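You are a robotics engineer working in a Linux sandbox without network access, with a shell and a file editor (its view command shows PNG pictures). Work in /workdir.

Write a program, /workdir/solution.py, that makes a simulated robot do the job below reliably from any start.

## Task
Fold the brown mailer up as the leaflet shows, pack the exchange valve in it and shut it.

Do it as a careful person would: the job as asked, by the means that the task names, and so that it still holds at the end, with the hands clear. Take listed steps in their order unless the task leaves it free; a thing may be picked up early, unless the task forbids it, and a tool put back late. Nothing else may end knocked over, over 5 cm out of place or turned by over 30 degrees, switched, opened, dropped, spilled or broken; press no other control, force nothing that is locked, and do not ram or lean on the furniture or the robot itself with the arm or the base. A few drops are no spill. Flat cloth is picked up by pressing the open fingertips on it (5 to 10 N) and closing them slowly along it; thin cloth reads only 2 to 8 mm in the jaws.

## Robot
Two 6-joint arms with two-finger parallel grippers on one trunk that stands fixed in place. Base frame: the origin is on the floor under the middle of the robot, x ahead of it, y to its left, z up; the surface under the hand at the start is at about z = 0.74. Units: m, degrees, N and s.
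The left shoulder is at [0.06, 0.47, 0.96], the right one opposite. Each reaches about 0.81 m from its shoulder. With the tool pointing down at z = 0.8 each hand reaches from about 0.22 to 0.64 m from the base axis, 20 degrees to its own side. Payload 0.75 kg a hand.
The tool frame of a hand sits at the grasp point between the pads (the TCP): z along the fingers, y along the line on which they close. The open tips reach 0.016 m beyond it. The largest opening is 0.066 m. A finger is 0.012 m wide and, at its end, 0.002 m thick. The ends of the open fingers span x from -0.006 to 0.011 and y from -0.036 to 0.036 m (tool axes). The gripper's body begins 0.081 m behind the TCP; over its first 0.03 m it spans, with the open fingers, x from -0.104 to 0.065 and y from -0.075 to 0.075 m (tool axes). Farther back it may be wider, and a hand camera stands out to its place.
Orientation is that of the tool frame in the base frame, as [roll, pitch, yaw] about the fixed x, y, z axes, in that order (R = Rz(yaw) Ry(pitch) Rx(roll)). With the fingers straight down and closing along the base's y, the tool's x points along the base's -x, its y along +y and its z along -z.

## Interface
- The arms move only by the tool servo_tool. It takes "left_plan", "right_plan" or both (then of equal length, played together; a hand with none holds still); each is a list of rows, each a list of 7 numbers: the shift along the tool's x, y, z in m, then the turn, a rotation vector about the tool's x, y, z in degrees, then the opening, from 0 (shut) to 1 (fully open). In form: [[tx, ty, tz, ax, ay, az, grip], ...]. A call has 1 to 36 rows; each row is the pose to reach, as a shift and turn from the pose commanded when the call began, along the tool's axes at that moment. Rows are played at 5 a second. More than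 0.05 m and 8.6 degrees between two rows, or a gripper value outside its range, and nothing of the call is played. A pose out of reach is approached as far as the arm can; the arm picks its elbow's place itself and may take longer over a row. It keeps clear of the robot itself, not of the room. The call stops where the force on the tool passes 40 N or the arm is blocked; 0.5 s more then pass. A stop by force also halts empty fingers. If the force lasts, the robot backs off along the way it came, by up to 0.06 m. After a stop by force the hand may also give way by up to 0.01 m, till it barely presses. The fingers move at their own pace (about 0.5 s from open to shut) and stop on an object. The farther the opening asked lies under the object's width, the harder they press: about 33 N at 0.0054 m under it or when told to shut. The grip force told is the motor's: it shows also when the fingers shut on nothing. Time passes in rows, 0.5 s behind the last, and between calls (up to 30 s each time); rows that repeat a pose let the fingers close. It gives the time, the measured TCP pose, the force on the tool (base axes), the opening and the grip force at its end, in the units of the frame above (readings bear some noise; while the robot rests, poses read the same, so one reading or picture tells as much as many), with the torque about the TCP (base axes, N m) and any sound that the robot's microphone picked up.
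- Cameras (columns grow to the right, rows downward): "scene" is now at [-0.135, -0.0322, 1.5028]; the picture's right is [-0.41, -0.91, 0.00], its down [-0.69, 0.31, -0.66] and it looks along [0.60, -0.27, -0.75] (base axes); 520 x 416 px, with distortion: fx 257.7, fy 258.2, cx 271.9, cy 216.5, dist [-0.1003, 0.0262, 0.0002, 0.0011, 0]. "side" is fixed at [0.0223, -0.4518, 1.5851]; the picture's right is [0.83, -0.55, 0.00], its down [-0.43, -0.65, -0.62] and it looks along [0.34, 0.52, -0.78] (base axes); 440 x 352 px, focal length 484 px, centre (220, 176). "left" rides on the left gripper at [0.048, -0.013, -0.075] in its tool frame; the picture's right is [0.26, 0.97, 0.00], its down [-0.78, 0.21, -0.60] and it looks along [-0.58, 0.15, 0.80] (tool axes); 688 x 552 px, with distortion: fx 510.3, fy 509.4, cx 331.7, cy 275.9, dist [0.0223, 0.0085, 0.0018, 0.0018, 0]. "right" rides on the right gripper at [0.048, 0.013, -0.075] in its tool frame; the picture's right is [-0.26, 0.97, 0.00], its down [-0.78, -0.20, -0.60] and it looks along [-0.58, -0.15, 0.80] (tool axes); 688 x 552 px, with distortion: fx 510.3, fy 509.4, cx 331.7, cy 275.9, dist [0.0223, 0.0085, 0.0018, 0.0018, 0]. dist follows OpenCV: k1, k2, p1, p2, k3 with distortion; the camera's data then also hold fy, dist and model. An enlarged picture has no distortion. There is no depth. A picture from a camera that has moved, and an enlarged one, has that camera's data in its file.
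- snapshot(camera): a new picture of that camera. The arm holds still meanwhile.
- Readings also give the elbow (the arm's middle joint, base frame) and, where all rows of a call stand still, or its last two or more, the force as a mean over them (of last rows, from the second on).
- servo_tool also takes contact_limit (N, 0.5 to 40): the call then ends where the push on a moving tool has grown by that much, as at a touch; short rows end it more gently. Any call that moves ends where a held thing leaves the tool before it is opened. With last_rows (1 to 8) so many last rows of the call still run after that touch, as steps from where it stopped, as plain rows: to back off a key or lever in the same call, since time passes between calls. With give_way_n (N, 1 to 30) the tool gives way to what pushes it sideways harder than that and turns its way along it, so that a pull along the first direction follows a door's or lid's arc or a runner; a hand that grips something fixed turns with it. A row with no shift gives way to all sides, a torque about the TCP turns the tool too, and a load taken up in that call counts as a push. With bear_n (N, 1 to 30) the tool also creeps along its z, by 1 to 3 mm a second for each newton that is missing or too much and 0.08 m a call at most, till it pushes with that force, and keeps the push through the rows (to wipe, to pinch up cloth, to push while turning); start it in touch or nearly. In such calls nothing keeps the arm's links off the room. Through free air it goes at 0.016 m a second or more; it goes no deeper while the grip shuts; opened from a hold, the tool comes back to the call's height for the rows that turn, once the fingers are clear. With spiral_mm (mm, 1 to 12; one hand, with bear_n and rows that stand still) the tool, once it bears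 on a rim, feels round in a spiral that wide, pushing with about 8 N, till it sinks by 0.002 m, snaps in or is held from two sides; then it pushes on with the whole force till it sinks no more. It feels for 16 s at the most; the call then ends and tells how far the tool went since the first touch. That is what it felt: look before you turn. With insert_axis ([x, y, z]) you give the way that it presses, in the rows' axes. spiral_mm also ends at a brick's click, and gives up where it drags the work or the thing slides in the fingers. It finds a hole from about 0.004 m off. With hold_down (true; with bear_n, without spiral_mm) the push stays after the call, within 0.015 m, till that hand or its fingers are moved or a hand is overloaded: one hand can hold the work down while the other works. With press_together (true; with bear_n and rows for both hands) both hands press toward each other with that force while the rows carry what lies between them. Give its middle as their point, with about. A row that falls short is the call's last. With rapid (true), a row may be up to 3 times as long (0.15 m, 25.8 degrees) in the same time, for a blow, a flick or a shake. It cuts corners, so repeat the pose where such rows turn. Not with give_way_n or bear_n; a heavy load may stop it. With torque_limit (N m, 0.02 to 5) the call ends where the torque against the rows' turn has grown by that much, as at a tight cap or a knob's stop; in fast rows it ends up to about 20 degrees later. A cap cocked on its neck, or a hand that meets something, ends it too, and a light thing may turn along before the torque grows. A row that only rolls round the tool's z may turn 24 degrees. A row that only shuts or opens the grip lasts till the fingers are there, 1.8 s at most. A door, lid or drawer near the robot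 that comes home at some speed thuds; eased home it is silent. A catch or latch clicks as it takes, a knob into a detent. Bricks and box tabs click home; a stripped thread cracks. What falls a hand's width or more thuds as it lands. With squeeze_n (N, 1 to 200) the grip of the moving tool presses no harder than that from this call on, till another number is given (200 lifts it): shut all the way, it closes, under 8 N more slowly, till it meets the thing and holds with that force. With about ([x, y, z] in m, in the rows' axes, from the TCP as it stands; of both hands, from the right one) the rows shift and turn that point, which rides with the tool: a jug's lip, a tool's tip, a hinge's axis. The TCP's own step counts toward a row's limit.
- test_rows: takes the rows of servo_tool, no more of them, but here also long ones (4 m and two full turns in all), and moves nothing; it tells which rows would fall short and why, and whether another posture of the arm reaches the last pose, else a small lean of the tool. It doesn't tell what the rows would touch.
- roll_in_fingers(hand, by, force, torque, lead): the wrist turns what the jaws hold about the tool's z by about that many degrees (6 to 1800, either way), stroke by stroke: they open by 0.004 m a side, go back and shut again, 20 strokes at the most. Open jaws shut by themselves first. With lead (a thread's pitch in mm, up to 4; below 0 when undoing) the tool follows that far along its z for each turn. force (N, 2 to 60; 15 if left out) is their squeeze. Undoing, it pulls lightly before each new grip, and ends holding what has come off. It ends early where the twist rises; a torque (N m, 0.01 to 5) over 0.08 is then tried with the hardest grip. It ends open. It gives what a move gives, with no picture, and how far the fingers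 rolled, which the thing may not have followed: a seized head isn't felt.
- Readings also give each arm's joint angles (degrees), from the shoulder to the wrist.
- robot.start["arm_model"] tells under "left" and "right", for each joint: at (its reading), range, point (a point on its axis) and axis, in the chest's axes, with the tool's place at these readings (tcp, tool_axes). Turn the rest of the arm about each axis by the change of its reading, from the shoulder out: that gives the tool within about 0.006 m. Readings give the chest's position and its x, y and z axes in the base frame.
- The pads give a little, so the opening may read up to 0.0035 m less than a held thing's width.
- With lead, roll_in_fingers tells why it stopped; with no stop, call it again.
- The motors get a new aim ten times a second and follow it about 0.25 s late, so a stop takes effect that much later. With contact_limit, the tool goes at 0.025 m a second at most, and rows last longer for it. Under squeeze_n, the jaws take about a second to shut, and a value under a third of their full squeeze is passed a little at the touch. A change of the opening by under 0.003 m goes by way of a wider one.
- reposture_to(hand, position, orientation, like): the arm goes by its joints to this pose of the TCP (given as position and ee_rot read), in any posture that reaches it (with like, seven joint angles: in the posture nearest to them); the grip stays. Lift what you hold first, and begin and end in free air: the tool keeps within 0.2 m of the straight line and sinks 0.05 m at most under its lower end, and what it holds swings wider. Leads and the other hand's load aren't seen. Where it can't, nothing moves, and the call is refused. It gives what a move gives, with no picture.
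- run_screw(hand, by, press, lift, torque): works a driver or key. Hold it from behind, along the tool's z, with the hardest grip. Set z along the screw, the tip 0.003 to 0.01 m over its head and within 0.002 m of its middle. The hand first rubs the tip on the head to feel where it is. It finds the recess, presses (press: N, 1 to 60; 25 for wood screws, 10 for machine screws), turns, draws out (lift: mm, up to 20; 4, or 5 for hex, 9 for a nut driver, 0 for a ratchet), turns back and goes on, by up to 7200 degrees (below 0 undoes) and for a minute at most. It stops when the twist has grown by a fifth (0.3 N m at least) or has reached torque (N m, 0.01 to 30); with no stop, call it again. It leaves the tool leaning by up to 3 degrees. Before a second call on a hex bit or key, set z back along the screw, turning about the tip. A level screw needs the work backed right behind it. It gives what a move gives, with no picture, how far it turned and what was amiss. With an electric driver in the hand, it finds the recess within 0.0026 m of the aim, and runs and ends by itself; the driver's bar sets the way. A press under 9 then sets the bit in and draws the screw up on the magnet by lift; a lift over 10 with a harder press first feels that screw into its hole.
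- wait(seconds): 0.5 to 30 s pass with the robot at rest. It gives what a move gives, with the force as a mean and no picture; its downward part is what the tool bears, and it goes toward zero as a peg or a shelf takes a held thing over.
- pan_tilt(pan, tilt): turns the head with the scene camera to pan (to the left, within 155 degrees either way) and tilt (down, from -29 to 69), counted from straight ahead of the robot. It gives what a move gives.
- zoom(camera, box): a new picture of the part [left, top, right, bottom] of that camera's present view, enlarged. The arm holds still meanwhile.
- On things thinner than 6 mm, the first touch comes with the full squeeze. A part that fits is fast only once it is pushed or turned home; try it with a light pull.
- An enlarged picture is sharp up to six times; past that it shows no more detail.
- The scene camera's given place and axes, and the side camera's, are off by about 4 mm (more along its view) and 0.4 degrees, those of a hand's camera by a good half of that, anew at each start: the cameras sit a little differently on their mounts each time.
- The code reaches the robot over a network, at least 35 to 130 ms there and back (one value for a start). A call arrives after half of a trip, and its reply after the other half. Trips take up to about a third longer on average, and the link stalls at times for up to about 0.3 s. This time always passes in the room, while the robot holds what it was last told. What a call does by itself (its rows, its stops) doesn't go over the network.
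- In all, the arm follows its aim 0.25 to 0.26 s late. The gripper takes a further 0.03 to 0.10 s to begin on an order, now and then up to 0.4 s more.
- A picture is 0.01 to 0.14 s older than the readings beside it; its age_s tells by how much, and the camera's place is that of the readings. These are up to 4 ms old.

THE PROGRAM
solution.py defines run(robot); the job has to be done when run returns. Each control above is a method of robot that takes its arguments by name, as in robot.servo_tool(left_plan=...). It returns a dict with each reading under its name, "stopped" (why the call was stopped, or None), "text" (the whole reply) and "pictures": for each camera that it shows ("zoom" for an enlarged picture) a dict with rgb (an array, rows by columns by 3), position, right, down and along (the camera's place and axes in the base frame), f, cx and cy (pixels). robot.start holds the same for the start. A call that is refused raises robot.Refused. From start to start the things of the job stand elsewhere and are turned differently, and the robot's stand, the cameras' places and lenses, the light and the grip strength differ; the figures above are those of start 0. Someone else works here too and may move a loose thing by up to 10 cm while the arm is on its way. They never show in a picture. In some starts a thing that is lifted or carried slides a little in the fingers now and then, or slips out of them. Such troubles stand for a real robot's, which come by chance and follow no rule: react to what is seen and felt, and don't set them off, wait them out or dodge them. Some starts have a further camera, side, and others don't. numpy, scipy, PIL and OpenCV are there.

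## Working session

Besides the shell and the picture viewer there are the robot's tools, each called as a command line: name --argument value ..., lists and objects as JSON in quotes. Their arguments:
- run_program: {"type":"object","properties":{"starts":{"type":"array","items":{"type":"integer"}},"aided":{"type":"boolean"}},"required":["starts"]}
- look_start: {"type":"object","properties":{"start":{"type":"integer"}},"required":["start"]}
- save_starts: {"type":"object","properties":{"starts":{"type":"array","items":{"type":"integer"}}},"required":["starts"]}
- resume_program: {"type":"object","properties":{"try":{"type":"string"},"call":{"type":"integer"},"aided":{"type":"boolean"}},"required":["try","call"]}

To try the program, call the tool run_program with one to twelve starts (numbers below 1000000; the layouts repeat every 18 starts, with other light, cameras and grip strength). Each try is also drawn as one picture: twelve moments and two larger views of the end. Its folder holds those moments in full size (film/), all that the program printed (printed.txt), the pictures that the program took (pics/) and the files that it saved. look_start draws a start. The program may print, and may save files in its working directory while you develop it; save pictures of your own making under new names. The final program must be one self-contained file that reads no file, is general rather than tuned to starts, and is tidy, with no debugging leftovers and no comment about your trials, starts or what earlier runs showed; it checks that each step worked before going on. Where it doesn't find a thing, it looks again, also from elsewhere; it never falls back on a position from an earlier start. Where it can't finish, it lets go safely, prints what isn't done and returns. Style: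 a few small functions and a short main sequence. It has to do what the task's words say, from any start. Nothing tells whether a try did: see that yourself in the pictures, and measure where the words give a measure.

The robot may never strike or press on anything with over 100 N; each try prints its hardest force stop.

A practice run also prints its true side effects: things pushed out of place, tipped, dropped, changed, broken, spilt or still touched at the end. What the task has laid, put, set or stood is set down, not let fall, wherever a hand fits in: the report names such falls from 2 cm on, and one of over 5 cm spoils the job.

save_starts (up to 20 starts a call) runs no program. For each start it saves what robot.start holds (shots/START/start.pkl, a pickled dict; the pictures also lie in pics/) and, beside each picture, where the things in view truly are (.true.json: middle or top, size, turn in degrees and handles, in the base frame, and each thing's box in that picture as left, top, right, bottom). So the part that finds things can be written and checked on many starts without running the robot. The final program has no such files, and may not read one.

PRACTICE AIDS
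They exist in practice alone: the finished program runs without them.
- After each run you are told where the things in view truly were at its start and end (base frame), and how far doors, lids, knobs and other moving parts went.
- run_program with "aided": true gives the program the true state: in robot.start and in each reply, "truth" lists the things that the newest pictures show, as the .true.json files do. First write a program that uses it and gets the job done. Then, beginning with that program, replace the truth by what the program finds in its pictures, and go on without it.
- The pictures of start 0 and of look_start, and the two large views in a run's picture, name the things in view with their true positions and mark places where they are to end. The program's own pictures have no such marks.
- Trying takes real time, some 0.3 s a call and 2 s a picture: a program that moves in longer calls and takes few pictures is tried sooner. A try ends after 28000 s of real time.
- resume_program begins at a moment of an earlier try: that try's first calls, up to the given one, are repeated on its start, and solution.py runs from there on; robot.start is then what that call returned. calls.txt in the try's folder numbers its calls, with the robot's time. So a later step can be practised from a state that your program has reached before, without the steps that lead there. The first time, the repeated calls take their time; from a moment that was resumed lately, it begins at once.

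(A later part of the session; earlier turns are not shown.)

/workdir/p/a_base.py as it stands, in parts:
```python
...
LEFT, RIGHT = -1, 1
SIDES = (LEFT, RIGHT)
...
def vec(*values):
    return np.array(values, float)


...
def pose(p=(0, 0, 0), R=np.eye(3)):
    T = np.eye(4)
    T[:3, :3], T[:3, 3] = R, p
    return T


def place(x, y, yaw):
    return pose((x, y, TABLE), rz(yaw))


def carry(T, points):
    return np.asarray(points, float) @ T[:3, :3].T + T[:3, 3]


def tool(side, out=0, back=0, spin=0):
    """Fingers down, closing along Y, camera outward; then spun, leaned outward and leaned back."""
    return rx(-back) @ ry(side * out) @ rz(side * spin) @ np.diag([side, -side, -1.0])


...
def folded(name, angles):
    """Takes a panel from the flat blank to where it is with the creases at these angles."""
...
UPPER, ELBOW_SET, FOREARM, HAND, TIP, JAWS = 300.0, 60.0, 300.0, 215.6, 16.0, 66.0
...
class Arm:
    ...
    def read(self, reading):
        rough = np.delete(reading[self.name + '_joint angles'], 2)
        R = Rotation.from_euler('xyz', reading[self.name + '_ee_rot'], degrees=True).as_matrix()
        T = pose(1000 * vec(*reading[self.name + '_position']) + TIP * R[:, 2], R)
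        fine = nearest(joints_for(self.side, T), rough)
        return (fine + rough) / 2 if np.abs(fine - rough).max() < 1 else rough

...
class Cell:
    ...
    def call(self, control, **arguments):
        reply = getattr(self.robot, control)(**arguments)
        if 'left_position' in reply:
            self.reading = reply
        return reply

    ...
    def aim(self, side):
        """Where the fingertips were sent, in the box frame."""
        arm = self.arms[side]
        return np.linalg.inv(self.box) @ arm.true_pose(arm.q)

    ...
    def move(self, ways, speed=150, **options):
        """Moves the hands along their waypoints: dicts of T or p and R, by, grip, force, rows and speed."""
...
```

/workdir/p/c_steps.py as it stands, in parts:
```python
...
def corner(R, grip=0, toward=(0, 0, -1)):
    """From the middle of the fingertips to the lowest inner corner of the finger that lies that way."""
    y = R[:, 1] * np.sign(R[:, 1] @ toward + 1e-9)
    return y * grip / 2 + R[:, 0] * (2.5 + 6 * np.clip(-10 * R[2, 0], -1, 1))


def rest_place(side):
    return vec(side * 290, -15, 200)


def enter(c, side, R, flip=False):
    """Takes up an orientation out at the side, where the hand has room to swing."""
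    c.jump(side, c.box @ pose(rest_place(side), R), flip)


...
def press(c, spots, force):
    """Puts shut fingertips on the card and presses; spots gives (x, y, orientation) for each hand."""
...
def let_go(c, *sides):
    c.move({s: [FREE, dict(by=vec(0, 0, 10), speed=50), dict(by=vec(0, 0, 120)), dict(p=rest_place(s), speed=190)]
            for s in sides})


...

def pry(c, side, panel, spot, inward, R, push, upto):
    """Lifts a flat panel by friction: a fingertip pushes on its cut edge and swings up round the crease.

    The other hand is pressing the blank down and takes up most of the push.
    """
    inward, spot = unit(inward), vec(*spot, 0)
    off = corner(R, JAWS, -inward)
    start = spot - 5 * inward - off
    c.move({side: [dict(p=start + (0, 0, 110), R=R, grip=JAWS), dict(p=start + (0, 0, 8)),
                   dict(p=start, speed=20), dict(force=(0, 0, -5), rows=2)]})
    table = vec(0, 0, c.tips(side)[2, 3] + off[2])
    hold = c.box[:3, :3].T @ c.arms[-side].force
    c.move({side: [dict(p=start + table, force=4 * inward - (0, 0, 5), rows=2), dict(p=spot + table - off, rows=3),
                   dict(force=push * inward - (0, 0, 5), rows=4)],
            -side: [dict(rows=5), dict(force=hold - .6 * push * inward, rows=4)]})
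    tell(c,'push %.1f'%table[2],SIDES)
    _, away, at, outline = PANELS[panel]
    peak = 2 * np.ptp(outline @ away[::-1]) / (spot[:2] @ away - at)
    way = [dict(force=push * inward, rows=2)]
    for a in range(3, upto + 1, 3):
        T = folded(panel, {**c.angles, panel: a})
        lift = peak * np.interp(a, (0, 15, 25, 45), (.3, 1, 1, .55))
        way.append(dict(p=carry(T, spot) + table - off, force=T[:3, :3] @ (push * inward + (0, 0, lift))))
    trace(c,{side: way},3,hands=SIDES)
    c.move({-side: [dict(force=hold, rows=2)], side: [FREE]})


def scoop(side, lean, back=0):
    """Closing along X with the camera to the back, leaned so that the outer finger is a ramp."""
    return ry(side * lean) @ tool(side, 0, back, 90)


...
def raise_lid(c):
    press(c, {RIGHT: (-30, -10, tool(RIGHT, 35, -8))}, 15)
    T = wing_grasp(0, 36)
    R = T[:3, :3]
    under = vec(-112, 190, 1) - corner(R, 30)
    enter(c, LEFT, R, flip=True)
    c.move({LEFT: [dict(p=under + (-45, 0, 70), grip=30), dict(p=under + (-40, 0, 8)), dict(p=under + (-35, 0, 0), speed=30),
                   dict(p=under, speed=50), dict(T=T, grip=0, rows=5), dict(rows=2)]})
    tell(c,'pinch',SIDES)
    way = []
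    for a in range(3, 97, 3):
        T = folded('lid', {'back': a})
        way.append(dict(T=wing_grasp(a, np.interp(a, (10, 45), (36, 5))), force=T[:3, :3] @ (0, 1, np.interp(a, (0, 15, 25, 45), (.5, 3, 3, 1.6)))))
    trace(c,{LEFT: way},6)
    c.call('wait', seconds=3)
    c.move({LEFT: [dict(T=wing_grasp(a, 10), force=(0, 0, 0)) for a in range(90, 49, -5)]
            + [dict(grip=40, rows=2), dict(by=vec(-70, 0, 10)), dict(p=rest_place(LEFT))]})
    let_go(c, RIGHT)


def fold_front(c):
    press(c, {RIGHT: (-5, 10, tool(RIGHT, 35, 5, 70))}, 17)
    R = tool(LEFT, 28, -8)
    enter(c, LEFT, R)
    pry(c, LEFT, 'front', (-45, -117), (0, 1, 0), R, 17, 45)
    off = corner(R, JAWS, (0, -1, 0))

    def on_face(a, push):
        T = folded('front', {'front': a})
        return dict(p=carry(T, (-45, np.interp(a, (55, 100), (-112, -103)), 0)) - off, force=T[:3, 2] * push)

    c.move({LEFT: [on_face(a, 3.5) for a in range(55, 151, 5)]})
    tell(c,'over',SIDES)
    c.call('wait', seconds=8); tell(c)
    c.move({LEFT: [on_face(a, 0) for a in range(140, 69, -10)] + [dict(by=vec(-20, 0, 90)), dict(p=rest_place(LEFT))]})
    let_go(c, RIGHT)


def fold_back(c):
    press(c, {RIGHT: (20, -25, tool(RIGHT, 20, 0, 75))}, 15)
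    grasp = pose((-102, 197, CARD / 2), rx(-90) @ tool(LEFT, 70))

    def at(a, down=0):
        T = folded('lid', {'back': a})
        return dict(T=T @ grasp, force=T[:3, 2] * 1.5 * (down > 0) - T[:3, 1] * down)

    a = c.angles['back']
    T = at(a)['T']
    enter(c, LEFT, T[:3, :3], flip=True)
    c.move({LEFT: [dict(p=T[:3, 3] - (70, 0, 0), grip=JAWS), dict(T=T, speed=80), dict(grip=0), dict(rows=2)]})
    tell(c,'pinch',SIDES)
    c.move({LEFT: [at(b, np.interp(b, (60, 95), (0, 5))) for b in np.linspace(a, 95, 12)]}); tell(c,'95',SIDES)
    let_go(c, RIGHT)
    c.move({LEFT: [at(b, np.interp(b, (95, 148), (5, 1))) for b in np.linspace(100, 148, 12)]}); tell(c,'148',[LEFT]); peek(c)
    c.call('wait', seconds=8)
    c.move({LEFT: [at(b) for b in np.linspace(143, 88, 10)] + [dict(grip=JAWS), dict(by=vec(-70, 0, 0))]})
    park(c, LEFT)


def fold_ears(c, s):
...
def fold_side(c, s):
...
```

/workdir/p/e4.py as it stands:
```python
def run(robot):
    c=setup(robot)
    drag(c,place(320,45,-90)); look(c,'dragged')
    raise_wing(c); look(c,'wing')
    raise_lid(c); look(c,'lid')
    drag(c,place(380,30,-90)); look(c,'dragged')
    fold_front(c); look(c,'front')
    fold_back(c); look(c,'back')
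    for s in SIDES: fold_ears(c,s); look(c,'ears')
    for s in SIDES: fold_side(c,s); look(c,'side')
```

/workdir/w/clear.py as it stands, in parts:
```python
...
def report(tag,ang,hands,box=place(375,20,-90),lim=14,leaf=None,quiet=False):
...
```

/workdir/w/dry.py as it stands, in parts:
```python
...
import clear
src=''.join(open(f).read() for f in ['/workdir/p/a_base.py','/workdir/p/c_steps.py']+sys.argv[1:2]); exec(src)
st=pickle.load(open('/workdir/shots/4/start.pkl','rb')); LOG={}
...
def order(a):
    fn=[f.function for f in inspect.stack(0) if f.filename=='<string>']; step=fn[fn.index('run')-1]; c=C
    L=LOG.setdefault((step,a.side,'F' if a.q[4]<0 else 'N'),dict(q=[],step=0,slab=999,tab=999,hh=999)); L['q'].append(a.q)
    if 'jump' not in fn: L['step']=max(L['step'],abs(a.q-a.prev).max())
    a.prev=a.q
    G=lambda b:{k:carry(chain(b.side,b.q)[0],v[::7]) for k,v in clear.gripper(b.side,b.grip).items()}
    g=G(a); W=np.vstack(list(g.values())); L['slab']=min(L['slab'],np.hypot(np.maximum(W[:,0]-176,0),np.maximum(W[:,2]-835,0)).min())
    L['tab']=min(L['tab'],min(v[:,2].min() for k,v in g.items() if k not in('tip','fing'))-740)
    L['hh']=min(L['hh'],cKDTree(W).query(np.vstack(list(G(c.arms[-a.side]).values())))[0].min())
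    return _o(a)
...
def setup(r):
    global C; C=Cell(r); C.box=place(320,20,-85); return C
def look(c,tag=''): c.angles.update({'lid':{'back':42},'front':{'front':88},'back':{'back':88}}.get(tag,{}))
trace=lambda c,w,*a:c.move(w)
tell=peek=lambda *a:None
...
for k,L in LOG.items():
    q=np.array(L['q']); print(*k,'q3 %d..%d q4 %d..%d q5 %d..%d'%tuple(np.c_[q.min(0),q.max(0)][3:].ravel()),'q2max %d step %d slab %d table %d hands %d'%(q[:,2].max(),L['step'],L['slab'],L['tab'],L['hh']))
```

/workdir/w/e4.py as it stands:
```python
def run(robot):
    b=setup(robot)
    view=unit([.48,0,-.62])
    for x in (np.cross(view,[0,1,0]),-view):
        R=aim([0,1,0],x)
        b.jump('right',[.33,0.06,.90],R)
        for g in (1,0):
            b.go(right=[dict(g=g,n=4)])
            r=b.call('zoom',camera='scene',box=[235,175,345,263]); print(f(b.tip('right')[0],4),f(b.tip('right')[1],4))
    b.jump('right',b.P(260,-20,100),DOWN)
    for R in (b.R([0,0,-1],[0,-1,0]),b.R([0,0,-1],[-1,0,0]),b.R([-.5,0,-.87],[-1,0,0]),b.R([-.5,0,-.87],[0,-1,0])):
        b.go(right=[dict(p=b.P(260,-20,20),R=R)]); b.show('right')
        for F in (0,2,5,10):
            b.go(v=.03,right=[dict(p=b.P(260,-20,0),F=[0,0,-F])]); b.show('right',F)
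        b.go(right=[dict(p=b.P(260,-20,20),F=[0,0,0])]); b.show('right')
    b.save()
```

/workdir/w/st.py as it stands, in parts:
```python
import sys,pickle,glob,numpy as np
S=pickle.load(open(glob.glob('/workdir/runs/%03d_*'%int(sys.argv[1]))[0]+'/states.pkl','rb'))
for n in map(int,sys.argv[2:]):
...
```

resume_program --try "023_start4" --call 10 --aided true

```text
start 4: the program crashed; ended at 219 s after 72 calls; force stops 1, the hardest at 40 N; side effects: mailer right side is still touched; picture: runs/028_start4/film.png
truly, at the start (base frame, m): brown mailer middle [0.32, 0.021, 0.741], turned -83.0 degrees; exchange valve middle [0.491, -0.175, 0.763], turned 6.0 degrees; brown mailer inside top [0.324, 0.021, 0.743], turned -83.0 degrees; brown mailer right wall top middle [0.339, -0.138, 0.741], turned to 0.0 degrees (shut 90.0, open 0.0); brown mailer right inner wall middle [0.342, -0.17, 0.741], turned to 0.0 degrees (shut 90.0, open 0.0); brown mailer right outer wall middle [0.335, -0.106, 0.741], turned to -0.0 degrees (shut 90.0, open 0.0); brown mailer right front ear middle [0.248, -0.109, 0.741], turned to -0.0 degrees (shut 90.0, open 0.0); brown mailer left outer wall middle [0.306, 0.148, 0.741], turned to -0.0 degrees (shut 90.0, open 0.0); brown mailer left back ear middle [0.393, 0.151, 0.741], turned to 0.0 degrees (shut 90.0, open 0.0); brown mailer left wall top middle [0.302, 0.18, 0.741], turned to 0.0 degrees (shut 90.0, open 0.0); brown mailer right back ear middle [0.42, -0.09, 0.741], turned to 0.0 degrees (shut 90.0, open 0.0); brown mailer left inner wall middle [0.299, 0.211, 0.741], turned to 0.0 degrees (shut 90.0, open 0.0); brown mailer left front ear middle [0.221, 0.131, 0.741], turned to -0.0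 degrees (shut 90.0, open 0.0); brown mailer back wall middle [0.408, 0.031, 0.741], turned to -0.0 degrees (shut 90.0, open 0.0); brown mailer front wall middle [0.233, 0.011, 0.741], turned to 0.0 degrees (shut 90.0, open 0.0); brown mailer left lid wing middle [0.483, 0.148, 0.741], turned to 0.0 degrees (shut 90.0, open 0.0)
truly, at the end (base frame, m): brown mailer middle [0.366, 0.04, 0.741], turned -99.0 degrees; exchange valve middle [0.495, -0.176, 0.763], turned 6.0 degrees; brown mailer inside top [0.37, 0.039, 0.743], turned -99.0 degrees; brown mailer right outer wall middle [0.346, -0.086, 0.741], turned to -0.0 degrees (shut 90.0, open 0.0); brown mailer right wall top middle [0.341, -0.118, 0.741], turned to 0.5 degrees (shut 90.0, open 0.0); brown mailer left front ear middle [0.3, 0.173, 0.746], turned to 0.1 degrees (shut 90.0, open 0.0); brown mailer right inner wall middle [0.336, -0.149, 0.742], turned to -0.0 degrees (shut 90.0, open 0.0); brown mailer right back ear middle [0.413, -0.09, 0.768], turned to -1.0 degrees (shut 90.0, open 0.0); brown mailer right front ear middle [0.262, -0.066, 0.746], turned to 0.1 degrees (shut 90.0, open 0.0); brown mailer left wall top middle [0.392, 0.198, 0.742], turned to 0.3 degrees (shut 90.0, open 0.0); brown mailer left outer wall middle [0.387, 0.166, 0.742], turned to 0.5 degrees (shut 90.0, open 0.0); brown mailer left inner wall middle [0.397, 0.229, 0.742], turned to -0.0 degrees (shut 90.0, open 0.0); brown mailer right lid wing middle [0.437, -0.081, 0.854], turned to 0.1 degrees (shut 90.0, open 0.0); brown mailer back wall middle [0.432, 0.029, 0.77], turned to 74.6 degrees (shut 90.0, open 0.0); brown mailer left back ear middle [0.423, 0.132, 0.775], turned to 78.3 degrees (shut 90.0, open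 0.0); brown mailer front wall middle [0.28, 0.054, 0.746], turned to 9.1 degrees (shut 90.0, open 0.0)
truly, parts that move: brown mailer right wall top turns from 90 (shut) to 0 (open) degrees: 0 at the start, 0 to 0.5 on the way, 0.5 at the end; brown mailer right inner wall turns from 90 (shut) to 0 (open) degrees: 0 at the start, 0 to 0.1 on the way, -0 at the end; brown mailer right outer wall turns from 90 (shut) to 0 (open) degrees: -0 at the start, -0.1 to 1 on the way, -0 at the end; brown mailer right front ear turns from 90 (shut) to 0 (open) degrees: -0 at the start, -0 to 0.2 on the way, 0.1 at the end; brown mailer left outer wall turns from 90 (shut) to 0 (open) degrees: -0 at the start, -0 to 0.6 on the way, 0.5 at the end; brown mailer left back ear turns from 90 (shut) to 0 (open) degrees: 0 at the start, -11.9 to 134.2 on the way, 78.3 at the end; brown mailer left wall top turns from 90 (shut) to 0 (open) degrees: 0 at the start, 0 to 0.5 on the way, 0.3 at the end; brown mailer right back ear turns from 90 (shut) to 0 (open) degrees: 0 at the start, -1.1 to 0 on the way, -1 at the end
2 r6 box [378.0, 30.0, -91.8] front=11 back=42 Lw=13 |l err[-1, 3, -1] F[-3, -15, -4] w66.0 |r err[-1, 2, -1] F[0, 9, 19] w0.0
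53 r9 box [378.0, 30.0, -91.8] front=19 back=42 Lw=13 |l err[-1, 3, -2] F[-4, -14, -4] w66.0 |r err[-1, 2, -1] F[1, 9, 18] w0.0
54 r12 box [378.0, 30.0, -91.8] front=28 back=42 Lw=13 |l err[-1, 3, -3] F[-2, -14, -1] w65.9 |r err[-1, 2, -1] F[0, 9, 17] w0.0
55 r15 box [378.0, 30.0, -91.8] front=9 back=42 Lw=13 |l err[-15, 31, 1] F[-2, 1, -3] w65.8 |r err[-1, 1, -1] F[4, 7, 21] w0.0
56 r18 box [378.0, 30.0, -91.8] front=9 back=42 Lw=13 |l err[-16, 29, -2] F[-1, 0, -3] w65.8 |r err[-1, 1, -1] F[2, 7, 20] w0.0
58 over box [378.0, 30.0, -91.8] front=9 back=42 Lw=13 |l err[-4, 1, -4] F[-2, -2, 2] w65.8 |r err[-1, 1, -1] F[4, -3, 19] w0.0
59  box [378.0, 30.0, -91.8] front=9 back=42 Lw=13
62 front box [378.0, 30.0, -91.8] front~9 back~42 Lw=13
66 pinch box [378.0, 31.0, -92.0] front=9 back=42 |l err[2, -1, -1] F[-2, -6, 2] w1.9 |r err[0, -3, -1] F[4, -3, 19] w0.0
67 95 box [378.0, 31.0, -92.0] front=9 back=93 lid=4 |l err[1, 0, 0] F[2, 6, 1] w1.9 |r err[0, -3, -1] F[5, -2, 18] w0.0
69 148 box [377.0, 31.0, -93.0] front=9 back=138 lid=13 Lbe=-3 Lw=2 |l err[1, 3, 5] F[3, 4, 6] w1.8
74 back box [366.0, 38.0, -99.2] front~9 back~82 Lw=8
78 back box [366.0, 40.0, -99.1] front~9 back=77 Lbe=133 Lw=8 |l err[0, 0, 0] F[-2, -4, 2] w0.0
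Traceback (most recent call last):
  File "solution.py", line 556, in run
    for s in SIDES: fold_ears(c,s); look(c,'ears')
                    ~~~~~~~~~^^^^^
  File "solution.py", line 516, in fold_ears
    c.move({s: [dict(p=first + (s * 60, 0, 70 if wall == 'back' else 110), grip=0), dict(p=first + (s * 25, 0, 15)),
    ~~~~~~^^^^^^^^^^^^^^^^^^^^^^^^^^^^^^^^^^^^^^^^^^^^^^^^^^^^^^^^^^^^^^^^^^^^^^^^^^^^^^^^^^^^^^^^^^^^^^^^^^^^^^^^^^
  File "solution.py", line 287, in move
    raise Trouble(f'a move was stopped ({stopped})')
<run_path>.Trouble: a move was stopped (stopped in row 17 (left hand): the force on the tool passed its limit at 40 N (the readings are from after the stop); the commanded pose is now the measured one)
```

```bash
cd /workdir && head -c 3300 runs/028_start4/printed.txt; cat > w/z.py <<'E'
# z.py run [idx...] : contact sheet of zoom pictures of a run (negative idx from the end)
import sys,glob,cv2,numpy as np
d=glob.glob('/workdir/runs/%03d_*'%int(sys.argv[1]))[0]; F=sorted(glob.glob(d+'/pics/*.png')); F=[x for x in F if '/000_' not in x]
print(len(F),'pics'); F=[F[int(i)] for i in sys.argv[2:]] or F[-6:]
n=len(F); cols=1 if n==1 else 2 if n<=4 else 3; w=min(800,1290//cols); h=w*4//5
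S=np.zeros((h*((n+cols-1)//cols),w*cols,3),np.uint8)
for i,x in enumerate(F):
    im=cv2.resize(cv2.imread(x),(w,h),interpolation=cv2.INTER_AREA); cv2.putText(im,x.split('/')[-1][:-4],(4,14),0,.5,(0,0,255),1); S[i//cols*h:i//cols*h+h,i%cols*w:i%cols*w+w]=im
cv2.imwrite('/workdir/w/a.png',S)
E
python w/z.py 28
```

```text
15 push 1.2 box [324.0, 40.0, -87.8]  |l err[-4, 1, 0] F[-16, -6, 10] w65.9 |r err[-1, 1, -1] F[7, 0, 16] w0.0
16 r3 box [324.0, 40.0, -87.8] Lw=2 |l err[-3, 0, -1] F[-12, 2, -3] w65.9 |r err[0, 1, -1] F[9, -1, 17] w0.0
17 r6 box [324.0, 40.0, -87.8] Lw=13 |l err[-3, 1, 1] F[-11, 2, 0] w65.9 |r err[0, 1, -1] F[9, -1, 18] w0.0
18 r9 box [324.0, 40.0, -87.8] Lw=23 |l err[-3, 1, 2] F[-13, -2, 1] w65.9 |r err[0, 1, -1] F[7, 0, 16] w0.0
19 r12 box [324.0, 40.0, -87.8] Lw=36 |l err[0, 1, 4] F[-10, 0, 3] w65.9 |r err[0, 1, -1] F[8, -1, 16] w0.0
20 r15 box [324.0, 40.0, -87.8] Lw=42 |l err[-1, 1, 2] F[-8, 0, 3] w65.9 |r err[0, 1, -1] F[8, -1, 16] w0.0
25 wing box [324.0, 40.0, -87.8] Lw=17
29 pinch box [324.0, 41.0, -87.8] Lw=35 |l err[0, -2, -2] F[-1, -7, 2] w1.9 |r err[0, 0, -1] F[4, -2, 17] w0.0
30 r6 box [324.0, 41.0, -88.0] back=16 lid=3 Lw=30 |l err[2, -1, -3] F[1, 4, -8] w1.9
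31 r12 box [324.0, 41.0, -88.0] back=34 lid=4 Lw=14 |l err[2, -1, -1] F[1, 1, -3] w2.2
32 r18 box [325.0, 42.0, -87.5] back=50 lid=5 Lw=6 |l err[0, 0, -2] F[2, 6, -7] w1.9
33 r24 box [325.0, 42.0, -87.5] back=68 lid=5 Lw=6 |l err[1, 0, -1] F[2, 5, -5] w1.9
34 r30 box [325.0, 42.0, -87.5] back=86 lid=5 Lw=5 |l err[1, 1, 0] F[3, 5, -2] w1.9
35 r36 box [324.0, 42.0, -87.1] back=92 lid=5 Lw=5 |l err[1, 1, 1] F[3, 5, -5] w1.9
39 lid box [324.0, 42.0, -87.1] back~45 Lw=13
45 dragged box [375.0, 32.0, -91.1] back~42 Lw=13
50 push 2.8 box [375.0, 31.0, -91.3] back=42 Lw=13 |l err[0, 0, 0] F[-6, -17, 9] w66.0 |r err[-2, 1, -1] F[0, 9, 16] w0.0
51 r3 box [377.0, 31.0, -91.6] front=2 back=42 Lw=13 |l err[-1, 2, -2] F[-5, -11, -3] w66.0 |r err[-1, 1, -1] F[3, 8, 18] w0.0
52 r6 box [378.0, 30.0, -91.8] front=11 back=42 Lw=13 |l err[-1, 3, -1] F[-3, -15, -4] w66.0 |r err[-1, 2, -1] F[0, 9, 19] w0.0
53 r9 box [378.0, 30.0, -91.8] front=19 back=42 Lw=13 |l err[-1, 3, -2] F[-4, -14, -4] w66.0 |r err[-1, 2, -1] F[1, 9, 18] w0.0
54 r12 box [378.0, 30.0, -91.8] front=28 back=42 Lw=13 |l err[-1, 3, -3] F[-2, -14, -1] w65.9 |r err[-1, 2, -1] F[0, 9, 17] w0.0
55 r15 box [378.0, 30.0, -91.8] front=9 back=42 Lw=13 |l err[-15, 31, 1] F[-2, 1, -3] w65.8 |r err[-1, 1, -1] F[4, 7, 21] w0.0
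56 r18 box [378.0, 30.0, -91.8] front=9 back=42 Lw=13 |l err[-16, 29, -2] F[-1, 0, -3] w65.8 |r err[-1, 1, -1] F[2, 7, 20] w0.0
58 over box [378.0, 30.0, -91.8] front=9 back=42 Lw=13 |l err[-4, 1, -4] F[-2, -2, 2] w65.8 |r err[-1, 1, -1] F[4, -3, 19] w0.0
59  box [378.0, 30.0, -91.8] front=9 back=42 Lw=13
62 front box [378.0, 30.0, -91.8] front~9 back~42 Lw=13
66 pinch box [378.0, 31.0, -92.0] front=9 back=42 |l err[2, -1, -1] F[-2, -6, 2] w1.9 |r err[0, -3, -1] F[4, -3, 19] w0.0
67 95 box [378.0, 31.0, -92.0] front=9 back=93 lid=4 |l err[1, 0, 0] F[2, 6, 1] w1.9 |r err[0, -3, -1] F[5, -2, 18] w0.0
69 148 box [377.0, 31.0, -93.0] front=9 back=138 lid=13 Lbe=-3 Lw=2 |l err[1, 3, 5] F[3, 4, 6] w1.8
74 back box [366.0, 38.0, -99.2] front~9 back~82 Lw=8
78 back box [366.0, 40.0, -99.1] front~9 back=77 Lbe=133 Lw=8 |l err[0, 0, 0] F[-2, -4, 2] w0.0
Traceback (most recent call last):
  File "solution.py", 7 pics
```

View /workdir/w/a.png

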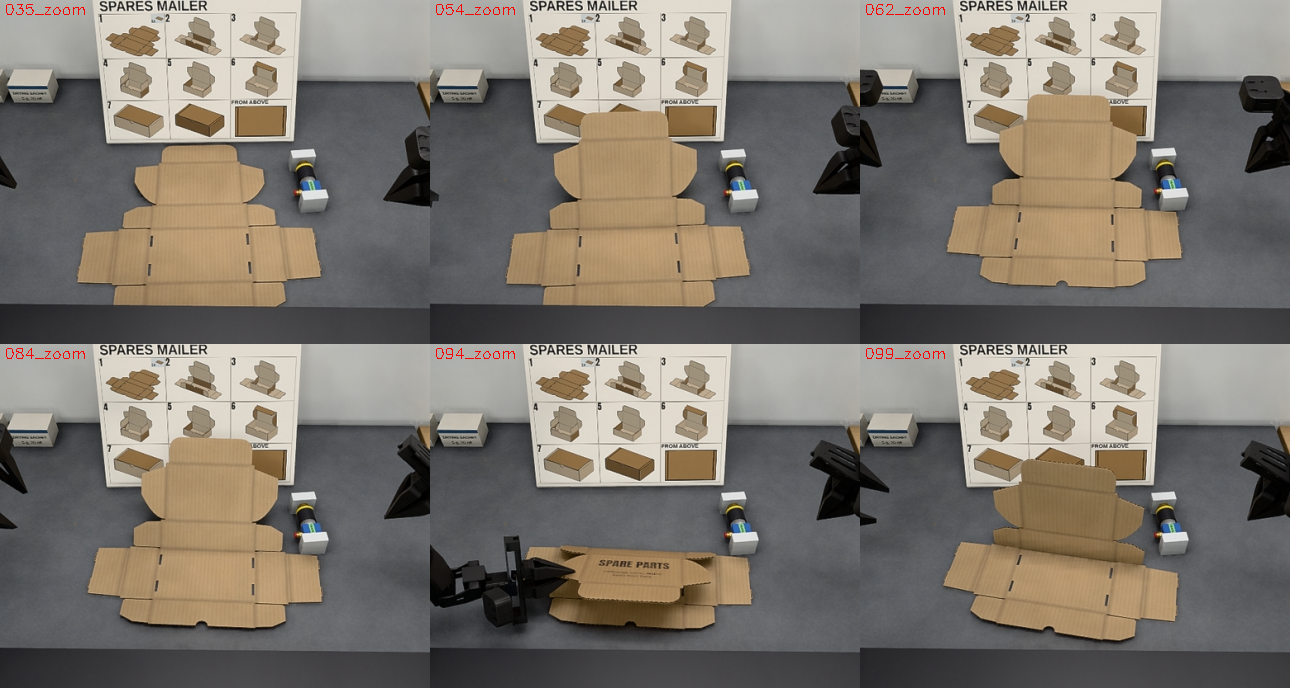

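```bash
cd /workdir && python - <<'E'
s=open('p/c_steps.py').read()
a=s.index('def fold_front'); b=s.index('def fold_back')
s=s[:a]+'''def fold_front(c):
    press(c, {RIGHT: (-15, 15, tool(RIGHT, 35, 5, 70))}, 18)
    R = tool(LEFT, 28, -10)
    enter(c, LEFT, R)
    pry(c, LEFT, 'front', (-45, -117), (0, 1, 0), R, 17, 30)
    off = corner(R, JAWS, (0, -1, 0))

    def at(a, lift=0, push=0):
        T = folded('front', {'front': a})
        lap = np.interp(a, (10, 30, 80, 100), (9, 10, 12, 14))
        b = np.radians(max(a, 74))
        p = carry(T, (-45, -117, 0)) + lap * vec(0, np.cos(b), -np.sin(b))
        return dict(p=p - off, force=T[:3, :3] @ (0, push, lift))

    low = vec(-45, -125, c.table + 1) - off
    c.move({LEFT: [dict(by=vec(0, -18, 0)), dict(p=low, speed=50), dict(rows=2)]}); tell(c,'low',SIDES)
    trace(c,{LEFT: [dict(p=low + (0, 11, 0), force=(0, 10, 0), rows=4)]
             + [at(a, np.interp(a, (10, 25, 45), (2, 6, 3.5)), np.interp(a, (30, 60), (11, 0))) for a in range(15, 156, 5)]},5,hands=SIDES)
    c.call('wait', seconds=8); tell(c)
    c.move({LEFT: [at(a) for a in range(145, 69, -10)] + [dict(by=vec(-20, 0, 90)), dict(p=rest_place(LEFT))]})
    let_go(c, RIGHT)


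'''+s[b:]
s=s.replace("    hold = c.box[:3, :3].T @ c.arms[-side].force","    c.table = table[2]\n    hold = c.box[:3, :3].T @ c.arms[-side].force").replace("trace(c,{side: way},3,hands=SIDES)","c.move({side: way}); tell(c,'pried',SIDES)").replace("trace(c,{LEFT: way},6)","c.move({LEFT: way})")
open('p/c_steps.py','w').write(s)
E
cat > p/e5.py <<'E'
def run(robot):
    c=setup(robot); look(c)
    fold_front(c); look(c,'front')
    fold_back(c); look(c,'back')
    for s in SIDES: fold_ears(c,s); look(c,'ears')
    for s in SIDES: fold_side(c,s); look(c,'side')
E
sed -i 's/^def look(c,tag=.*/def look(c,tag=""): c.angles.update({"lid":{"back":42},"front":{"front":88},"back":{"back":84}}.get(tag,{}))/' w/dry.py; python w/dry.py p/e4.py | grep front;  ./mk p/e5.py 28 44
```

```text
Traceback (most recent call last):
  File "/workdir/w/dry.py", line 27, in <module>
    run(Rob())
    ~~~^^^^^^^
  File "<string>", line 505, in run
  File "<string>", line 427, in fold_front
TypeError: <lambda>() got an unexpected keyword argument 'hands'
```

resume_program --try "028_start4" --call 44 --aided true

```text
start 4: the program crashed; ended at 121 s after 7 calls; force stops 1, the hardest at 40 N; side effects: none; picture: runs/029_start4/film.png
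truly, at the start (base frame, m): brown mailer middle [0.32, 0.021, 0.741], turned -83.0 degrees; exchange valve middle [0.491, -0.175, 0.763], turned 6.0 degrees; brown mailer inside top [0.324, 0.021, 0.743], turned -83.0 degrees; brown mailer right wall top middle [0.339, -0.138, 0.741], turned to 0.0 degrees (shut 90.0, open 0.0); brown mailer right inner wall middle [0.342, -0.17, 0.741], turned to 0.0 degrees (shut 90.0, open 0.0); brown mailer right outer wall middle [0.335, -0.106, 0.741], turned to -0.0 degrees (shut 90.0, open 0.0); brown mailer right front ear middle [0.248, -0.109, 0.741], turned to -0.0 degrees (shut 90.0, open 0.0); brown mailer left outer wall middle [0.306, 0.148, 0.741], turned to -0.0 degrees (shut 90.0, open 0.0); brown mailer left back ear middle [0.393, 0.151, 0.741], turned to 0.0 degrees (shut 90.0, open 0.0); brown mailer left wall top middle [0.302, 0.18, 0.741], turned to 0.0 degrees (shut 90.0, open 0.0); brown mailer right back ear middle [0.42, -0.09, 0.741], turned to 0.0 degrees (shut 90.0, open 0.0); brown mailer left inner wall middle [0.299, 0.211, 0.741], turned to 0.0 degrees (shut 90.0, open 0.0); brown mailer left front ear middle [0.221, 0.131, 0.741], turned to -0.0 degrees (shut 90.0, open 0.0); brown mailer back wall middle [0.408, 0.031, 0.741], turned to -0.0 degrees (shut 90.0, open 0.0); brown mailer front wall middle [0.233, 0.011, 0.741], turned to 0.0 degrees (shut 90.0, open 0.0); brown mailer left lid wing middle [0.483, 0.148, 0.741], turned to 0.0 degrees (shut 90.0, open 0.0)
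truly, at the end (base frame, m): brown mailer middle [0.377, 0.029, 0.741], turned -92.0 degrees; exchange valve middle [0.494, -0.176, 0.763], turned 6.0 degrees; brown mailer inside top [0.381, 0.029, 0.743], turned -92.0 degrees; brown mailer front wall middle [0.289, 0.033, 0.742], turned to 1.3 degrees (shut 90.0, open 0.0); brown mailer back wall middle [0.457, 0.026, 0.761], turned to 41.9 degrees (shut 90.0, open 0.0); brown mailer left front ear middle [0.295, 0.154, 0.742], turned to 0.1 degrees (shut 90.0, open 0.0); brown mailer left outer wall middle [0.382, 0.157, 0.742], turned to 0.4 degrees (shut 90.0, open 0.0); brown mailer left back ear middle [0.461, 0.147, 0.76], turned to 0.1 degrees (shut 90.0, open 0.0); brown mailer right outer wall middle [0.371, -0.098, 0.742], turned to 0.4 degrees (shut 90.0, open 0.0); brown mailer left wall top middle [0.383, 0.189, 0.742], turned to 0.4 degrees (shut 90.0, open 0.0); brown mailer lid middle [0.521, 0.023, 0.819], turned to 0.1 degrees (shut 90.0, open 0.0); brown mailer right back ear middle [0.451, -0.095, 0.76], turned to 0.0 degrees (shut 90.0, open 0.0); brown mailer right front ear middle [0.285, -0.088, 0.742], turned to 0.0 degrees (shut 90.0, open 0.0); brown mailer left inner wall middle [0.385, 0.221, 0.742], turned to -0.0 degrees (shut 90.0, open 0.0); brown mailer right wall top middle [0.37, -0.13, 0.742], turned to 0.3 degrees (shut 90.0, open 0.0); brown mailer left lid wing middle [0.524, 0.131, 0.823], turned to 13.3 degrees (shut 90.0, open 0.0)
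truly, parts that move: brown mailer right wall top turns from 90 (shut) to 0 (open) degrees: 0 at the start, 0 to 0.5 on the way, 0.3 at the end; brown mailer right inner wall turns from 90 (shut) to 0 (open) degrees: 0 at the start, 0 to 0.1 on the way, 0.1 at the end; brown mailer right outer wall turns from 90 (shut) to 0 (open) degrees: -0 at the start, -0 to 0.4 on the way, 0.4 at the end; brown mailer right front ear turns from 90 (shut) to 0 (open) degrees: -0 at the start, -0 to -0 on the way, 0 at the end; brown mailer left outer wall turns from 90 (shut) to 0 (open) degrees: -0 at the start, -0 to 0.4 on the way, 0.4 at the end; brown mailer left back ear turns from 90 (shut) to 0 (open) degrees: 0 at the start, 0 to 0.1 on the way, 0.1 at the end; brown mailer left wall top turns from 90 (shut) to 0 (open) degrees: 0 at the start, 0 to 0.5 on the way, 0.4 at the end; brown mailer right back ear turns from 90 (shut) to 0 (open) degrees: 0 at the start, 0 to 0 on the way, 0 at the end
45  box [375.0, 32.0, -91.1] back~42 Lw=13
50 push 2.5 box [375.0, 32.0, -91.1] back=42 Lw=13 |l err[0, 0, 0] F[-10, -18, 9] w66.4 |r err[0, -1, -1] F[4, 6, 19] w0.0
Traceback (most recent call last):
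  File "solution.py", line 557, in run
    fold_front(c); look(c,'front')
    ~~~~~~~~~~^^^
  File "solution.py", line 471, in fold_front
    pry(c, LEFT, 'front', (-45, -117), (0, 1, 0), R, 17, 30)
    ~~~^^^^^^^^^^^^^^^^^^^^^^^^^^^^^^^^^^^^^^^^^^^^^^^^^^^^^
  File "solution.py", line 424, in pry
    c.move({side: way}); tell(c,'pried',SIDES)
    ~~~~~~^^^^^^^^^^^^^
  File "solution.py", line 287, in move
    raise Trouble(f'a move was stopped ({stopped})')
<run_path>.Trouble: a move was stopped (stopped in row 5 (right hand): the force on the tool passed its limit at 40 N (the readings are from after the stop); the commanded pose is now the measured one)
```

```bash
cd /workdir && sed -i 's/trace=lambda c,w,\*a:/trace=lambda c,w,*a,**k:/' w/dry.py && python - <<'E'
s=open('p/c_steps.py').read()
a=s.index('def fold_front'); b=s.index('def fold_back')
s=s[:a]+'''def pry_front(c):
    press(c, {RIGHT: (-22, -22, tool(RIGHT, 45, -5))}, 18)
    R = tool(LEFT, 28, -10)
    enter(c, LEFT, R)
    pry(c, LEFT, 'front', (-35, -117), (0, 1, 0), R, 16, 30)
    c.move({LEFT: [dict(by=vec(0, -15, 0)), dict(by=vec(-30, 0, 100)), dict(p=rest_place(LEFT))]})
    let_go(c, RIGHT)


def fold_front(c):
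    press(c, {RIGHT: (-15, 15, tool(RIGHT, 35, 5, 70))}, 15)
    R = tool(LEFT, 28, -10)
    enter(c, LEFT, R)
    off = corner(R, 40, (0, -1, 0))

    def at(a, lift=0, push=0):
        T = folded('front', {'front': a})
        lap = np.interp(a, (10, 30, 80, 100), (9, 10, 12, 14))
        b = np.radians(max(a, 74))
        p = carry(T, (-45, -117, 0)) + lap * vec(0, np.cos(b), -np.sin(b))
        return dict(p=p - off, force=T[:3, :3] @ (0, push, lift))

    low = vec(-45, -125, c.table + 1) - off
    c.move({LEFT: [dict(p=low + (0, 0, 110), grip=40), dict(p=low + (0, 0, 10)), dict(p=low, speed=30), dict(rows=2)]}); tell(c,'low',SIDES)
    trace(c,{LEFT: [dict(p=low + (0, 11, 0), force=(0, 8, 0), rows=4)]
             + [at(a, np.interp(a, (10, 25, 45), (2, 6, 3.5)), np.interp(a, (30, 60), (8, 0))) for a in range(15, 156, 5)]},5,hands=SIDES)
    c.call('wait', seconds=8); tell(c)
    c.move({LEFT: [at(a) for a in range(145, 69, -10)] + [dict(by=vec(-20, 0, 90)), dict(p=rest_place(LEFT))]})
    let_go(c, RIGHT)


'''+s[b:]
a=s.index('def pry('); b=s.index('def scoop')
s=s[:a]+s[a:b].replace('JAWS','40')+s[b:]
open('p/c_steps.py','w').write(s)
E
sed -i "s/    fold_front(c); look/    pry_front(c); look(c,'pried')\n    fold_front(c); look/" p/e4.py p/e5.py; python w/dry.py p/e4.py | grep front;  ./mk p/e5.py 28 44
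```

```text
pry_front 1 N q3 50..81 q4 22..55 q5 -113..-77 q2max 126 step 8 slab 100 table 35 hands 26
pry_front -1 N q3 16..64 q4 6..52 q5 -100..-46 q2max 129 step 18 slab 10 table 59 hands 12
fold_front 1 N q3 33..43 q4 38..62 q5 -162..-126 q2max 116 step 9 slab 108 table 35 hands 239
fold_front -1 N q3 17..73 q4 6..52 q5 -105..-48 q2max 129 step 21 slab 7 table 60 hands 16
```

```bash
cd /workdir && cat > w/t.py <<'E'
import sys; sys.path.insert(0,'/workdir/w')
from clear import *
exec(open('/workdir/p/c_steps.py').read())
B=place(400,20,-90)
for out,back in((28,-10),(15,-10),(15,0),(28,0),(40,0),(5,-8)):
  R=tool(LEFT,out,back); off=corner(R,40,(0,-1,0)); H=tool(RIGHT,50,0)
  report('%d %d'%(out,back),{'front':10,'back':42},{LEFT:(pose(vec(-35,-120,0)-off,R),40),RIGHT:(pose((-18,-22,3),H),0)},B,lim=25)
E
python w/t.py
```

```text
28 -10  ql[57, 32, 113, 51, 9, -84] qr[47, 50, 88, 89, 31, -120] | r.cam-table 11, r.cam-front 15, r.cam-Rfront ear 19
15 -10  ql[61, 34, 104, -3, 24, -28] qr[47, 50, 88, 89, 31, -120] | r.cam-table 11, r.cam-front 15, r.cam-Rfront ear 19, HANDS 37 fing-fing
15 0  ql[57, 37, 98, 15, 33, -45] qr[47, 50, 88, 89, 31, -120] | r.cam-table 11, r.cam-front 15, r.cam-Rfront ear 19, HANDS 29 fing-fing
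28 0  ql[53, 35, 108, 50, 21, -81] qr[47, 50, 88, 89, 31, -120] | r.cam-table 11, r.cam-front 15, r.cam-Rfront ear 19, HANDS 36 mount-mount
40 0  ql[50, 35, 115, 96, 25, -130] qr[47, 50, 88, 89, 31, -120] | l.cam-Lfront ear 20, r.cam-table 11, r.cam-front 15, r.cam-Rfront ear 19, HANDS 36 mount-mount
5 -8  ql[63, 38, 94, -7, 40, -22] qr[47, 50, 88, 89, 31, -120] | r.cam-table 11, r.cam-front 15, r.cam-Rfront ear 19, HANDS 26 fing-fing
```

```bash
cd /workdir && sed -i 's/R = tool(LEFT, 28, -10)/R = tool(LEFT, 14, -9)/; s/(-22, -22, tool(RIGHT, 45, -5))/(-20, -22, tool(RIGHT, 45, 0))/; s/(-15, 15, tool(RIGHT, 35, 5, 70))/(-10, 15, tool(RIGHT, 42, 5, 70))/' p/c_steps.py && sed -i 's/place(380,30,-90)/place(400,60,-90)/' p/e4.py && python w/dry.py p/e4.py | grep front; sed -i "s/c=setup(robot); look(c)/c=setup(robot); drag(c,place(400,60,-90)); look(c)/" p/e5.py; ./mk p/e5.py 28 39
```

```text
pry_front 1 N q3 45..64 q4 29..57 q5 -105..-68 q2max 118 step 8 slab 126 table 38 hands 17
pry_front -1 N q3 0..14 q4 21..55 q5 -84..-32 q2max 122 step 5 slab 30 table 75 hands 8
fold_front 1 N q3 41..52 q4 38..61 q5 -167..-132 q2max 113 step 9 slab 126 table 21 hands 217
fold_front -1 N q3 0..14 q4 20..55 q5 -84..-33 q2max 122 step 5 slab 28 table 76 hands 7
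```

```bash
cd /workdir && sed -i 's/R = tool(LEFT, 14, -9)/R = tool(LEFT, 14, -9, 180)/' p/c_steps.py && python - <<'E'
s=open('w/dry.py').read()
s=s.replace("""    L['hh']=min(L['hh'],cKDTree(W).query(np.vstack(list(G(c.arms[-a.side]).values())))[0].min())""","""    o=G(c.arms[-a.side]); O=np.vstack(list(o.values())); d,i=cKDTree(W).query(O); j=d.argmin()
    if d[j]<L['hh']:
        nm=lambda g,i:np.concatenate([[k]*len(v) for k,v in g.items()])[i]
        L['hh']=d[j]; L['who']='%s-%s at %s'%(nm(g,i[j]),nm(o,j),np.round(c.aim(a.side)[:3,3]).astype(int).tolist())""").replace("L['hh']))","L['hh']),L['who'] if L['hh']<30 else '')")
open('w/dry.py','w').write(s)
E
python w/dry.py p/e4.py | grep -E 'front|side';  ./mk p/e5.py 28 39
```

```text
pry_front 1 N q3 45..64 q4 29..57 q5 -105..-68 q2max 118 step 8 slab 126 table 38 hands 6 mount-rail at [-26, -22, 9]
pry_front -1 N q3 0..14 q4 20..55 q5 95..147 q2max 122 step 5 slab 30 table 75 hands 5 rail-mount at [-32, -102, 63]
fold_front 1 N q3 41..52 q4 38..61 q5 -167..-132 q2max 113 step 9 slab 126 table 21 hands 260 
fold_front -1 N q3 0..14 q4 19..55 q5 95..146 q2max 122 step 5 slab 28 table 76 hands 20 cam-rail at [-42, 0, 25]
fold_side 1 N q3 23..33 q4 34..57 q5 -154..-120 q2max 111 step 8 slab 83 table 44 hands 174 
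fold_side -1 F q3 -168..-98 q4 -72..-36 q5 -67..35 q2max 129 step 14 slab 76 table 7 hands 18 rail-rail at [-92, -38, 22]
fold_side -1 N q3 32..50 q4 28..66 q5 -172..-138 q2max 117 step 6 slab 82 table 44 hands 175 
fold_side 1 F q3 -168..-84 q4 -81..-32 q5 -61..47 q2max 122 step 14 slab 76 table 7 hands 22 rail-rail at [92, -38, 22]
```

```bash
cd /workdir && cp p/c_steps.py /tmp/c.py; for h in "42, 12, -30" "42, 15, 0" "45, 0, -40" "35, 10, -50"; do sed "s/(-20, -22, tool(RIGHT, 45, 0))/(-20, -22, tool(RIGHT, $h))/" /tmp/c.py > p/c_steps.py; echo $h; python w/dry.py p/e4.py | grep -E 'pry_front'; done
```

```text
42, 12, -30
pry_front 1 N q3 44..53 q4 43..67 q5 -62..-27 q2max 109 step 10 slab 146 table 26 hands 20 rail-fing at [-25, -17, 8]
pry_front -1 N q3 0..14 q4 20..55 q5 95..147 q2max 122 step 5 slab 30 table 75 hands 20 fing-rail at [-32, -90, 33]
42, 15, 0
pry_front 1 N q3 45..54 q4 46..70 q5 -90..-56 q2max 108 step 10 slab 144 table 40 hands 29 mount-rail at [-26, -21, 9]
pry_front -1 N q3 0..14 q4 20..55 q5 95..147 q2max 122 step 5 slab 30 table 75 hands 29 rail-mount at [-32, -90, 33]
45, 0, -40
pry_front 1 N q3 45..63 q4 29..57 q5 -65..-28 q2max 118 step 8 slab 131 table 28 hands 20 rail-fing at [-25, -17, 9]
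pry_front -1 N q3 0..14 q4 20..55 q5 95..147 q2max 122 step 5 slab 30 table 75 hands 19 fing-rail at [-32, -105, 33]
35, 10, -50
pry_front 1 N q3 33..41 q4 47..66 q5 -36..0 q2max 107 step 11 slab 158 table 33 hands 7 rail-rail at [-24, -15, 6]
pry_front -1 N q3 0..14 q4 20..55 q5 95..147 q2max 122 step 5 slab 30 table 75 hands 6 rail-rail at [-32, -97, 7]
```

```bash
cd /workdir && sed "s/(-20, -22, tool(RIGHT, 45, 0))/(-20, -22, tool(RIGHT, 42, 15))/" /tmp/c.py > p/c_steps.py; ./mk p/e5.py 28 39
```

```text
(no output)
```

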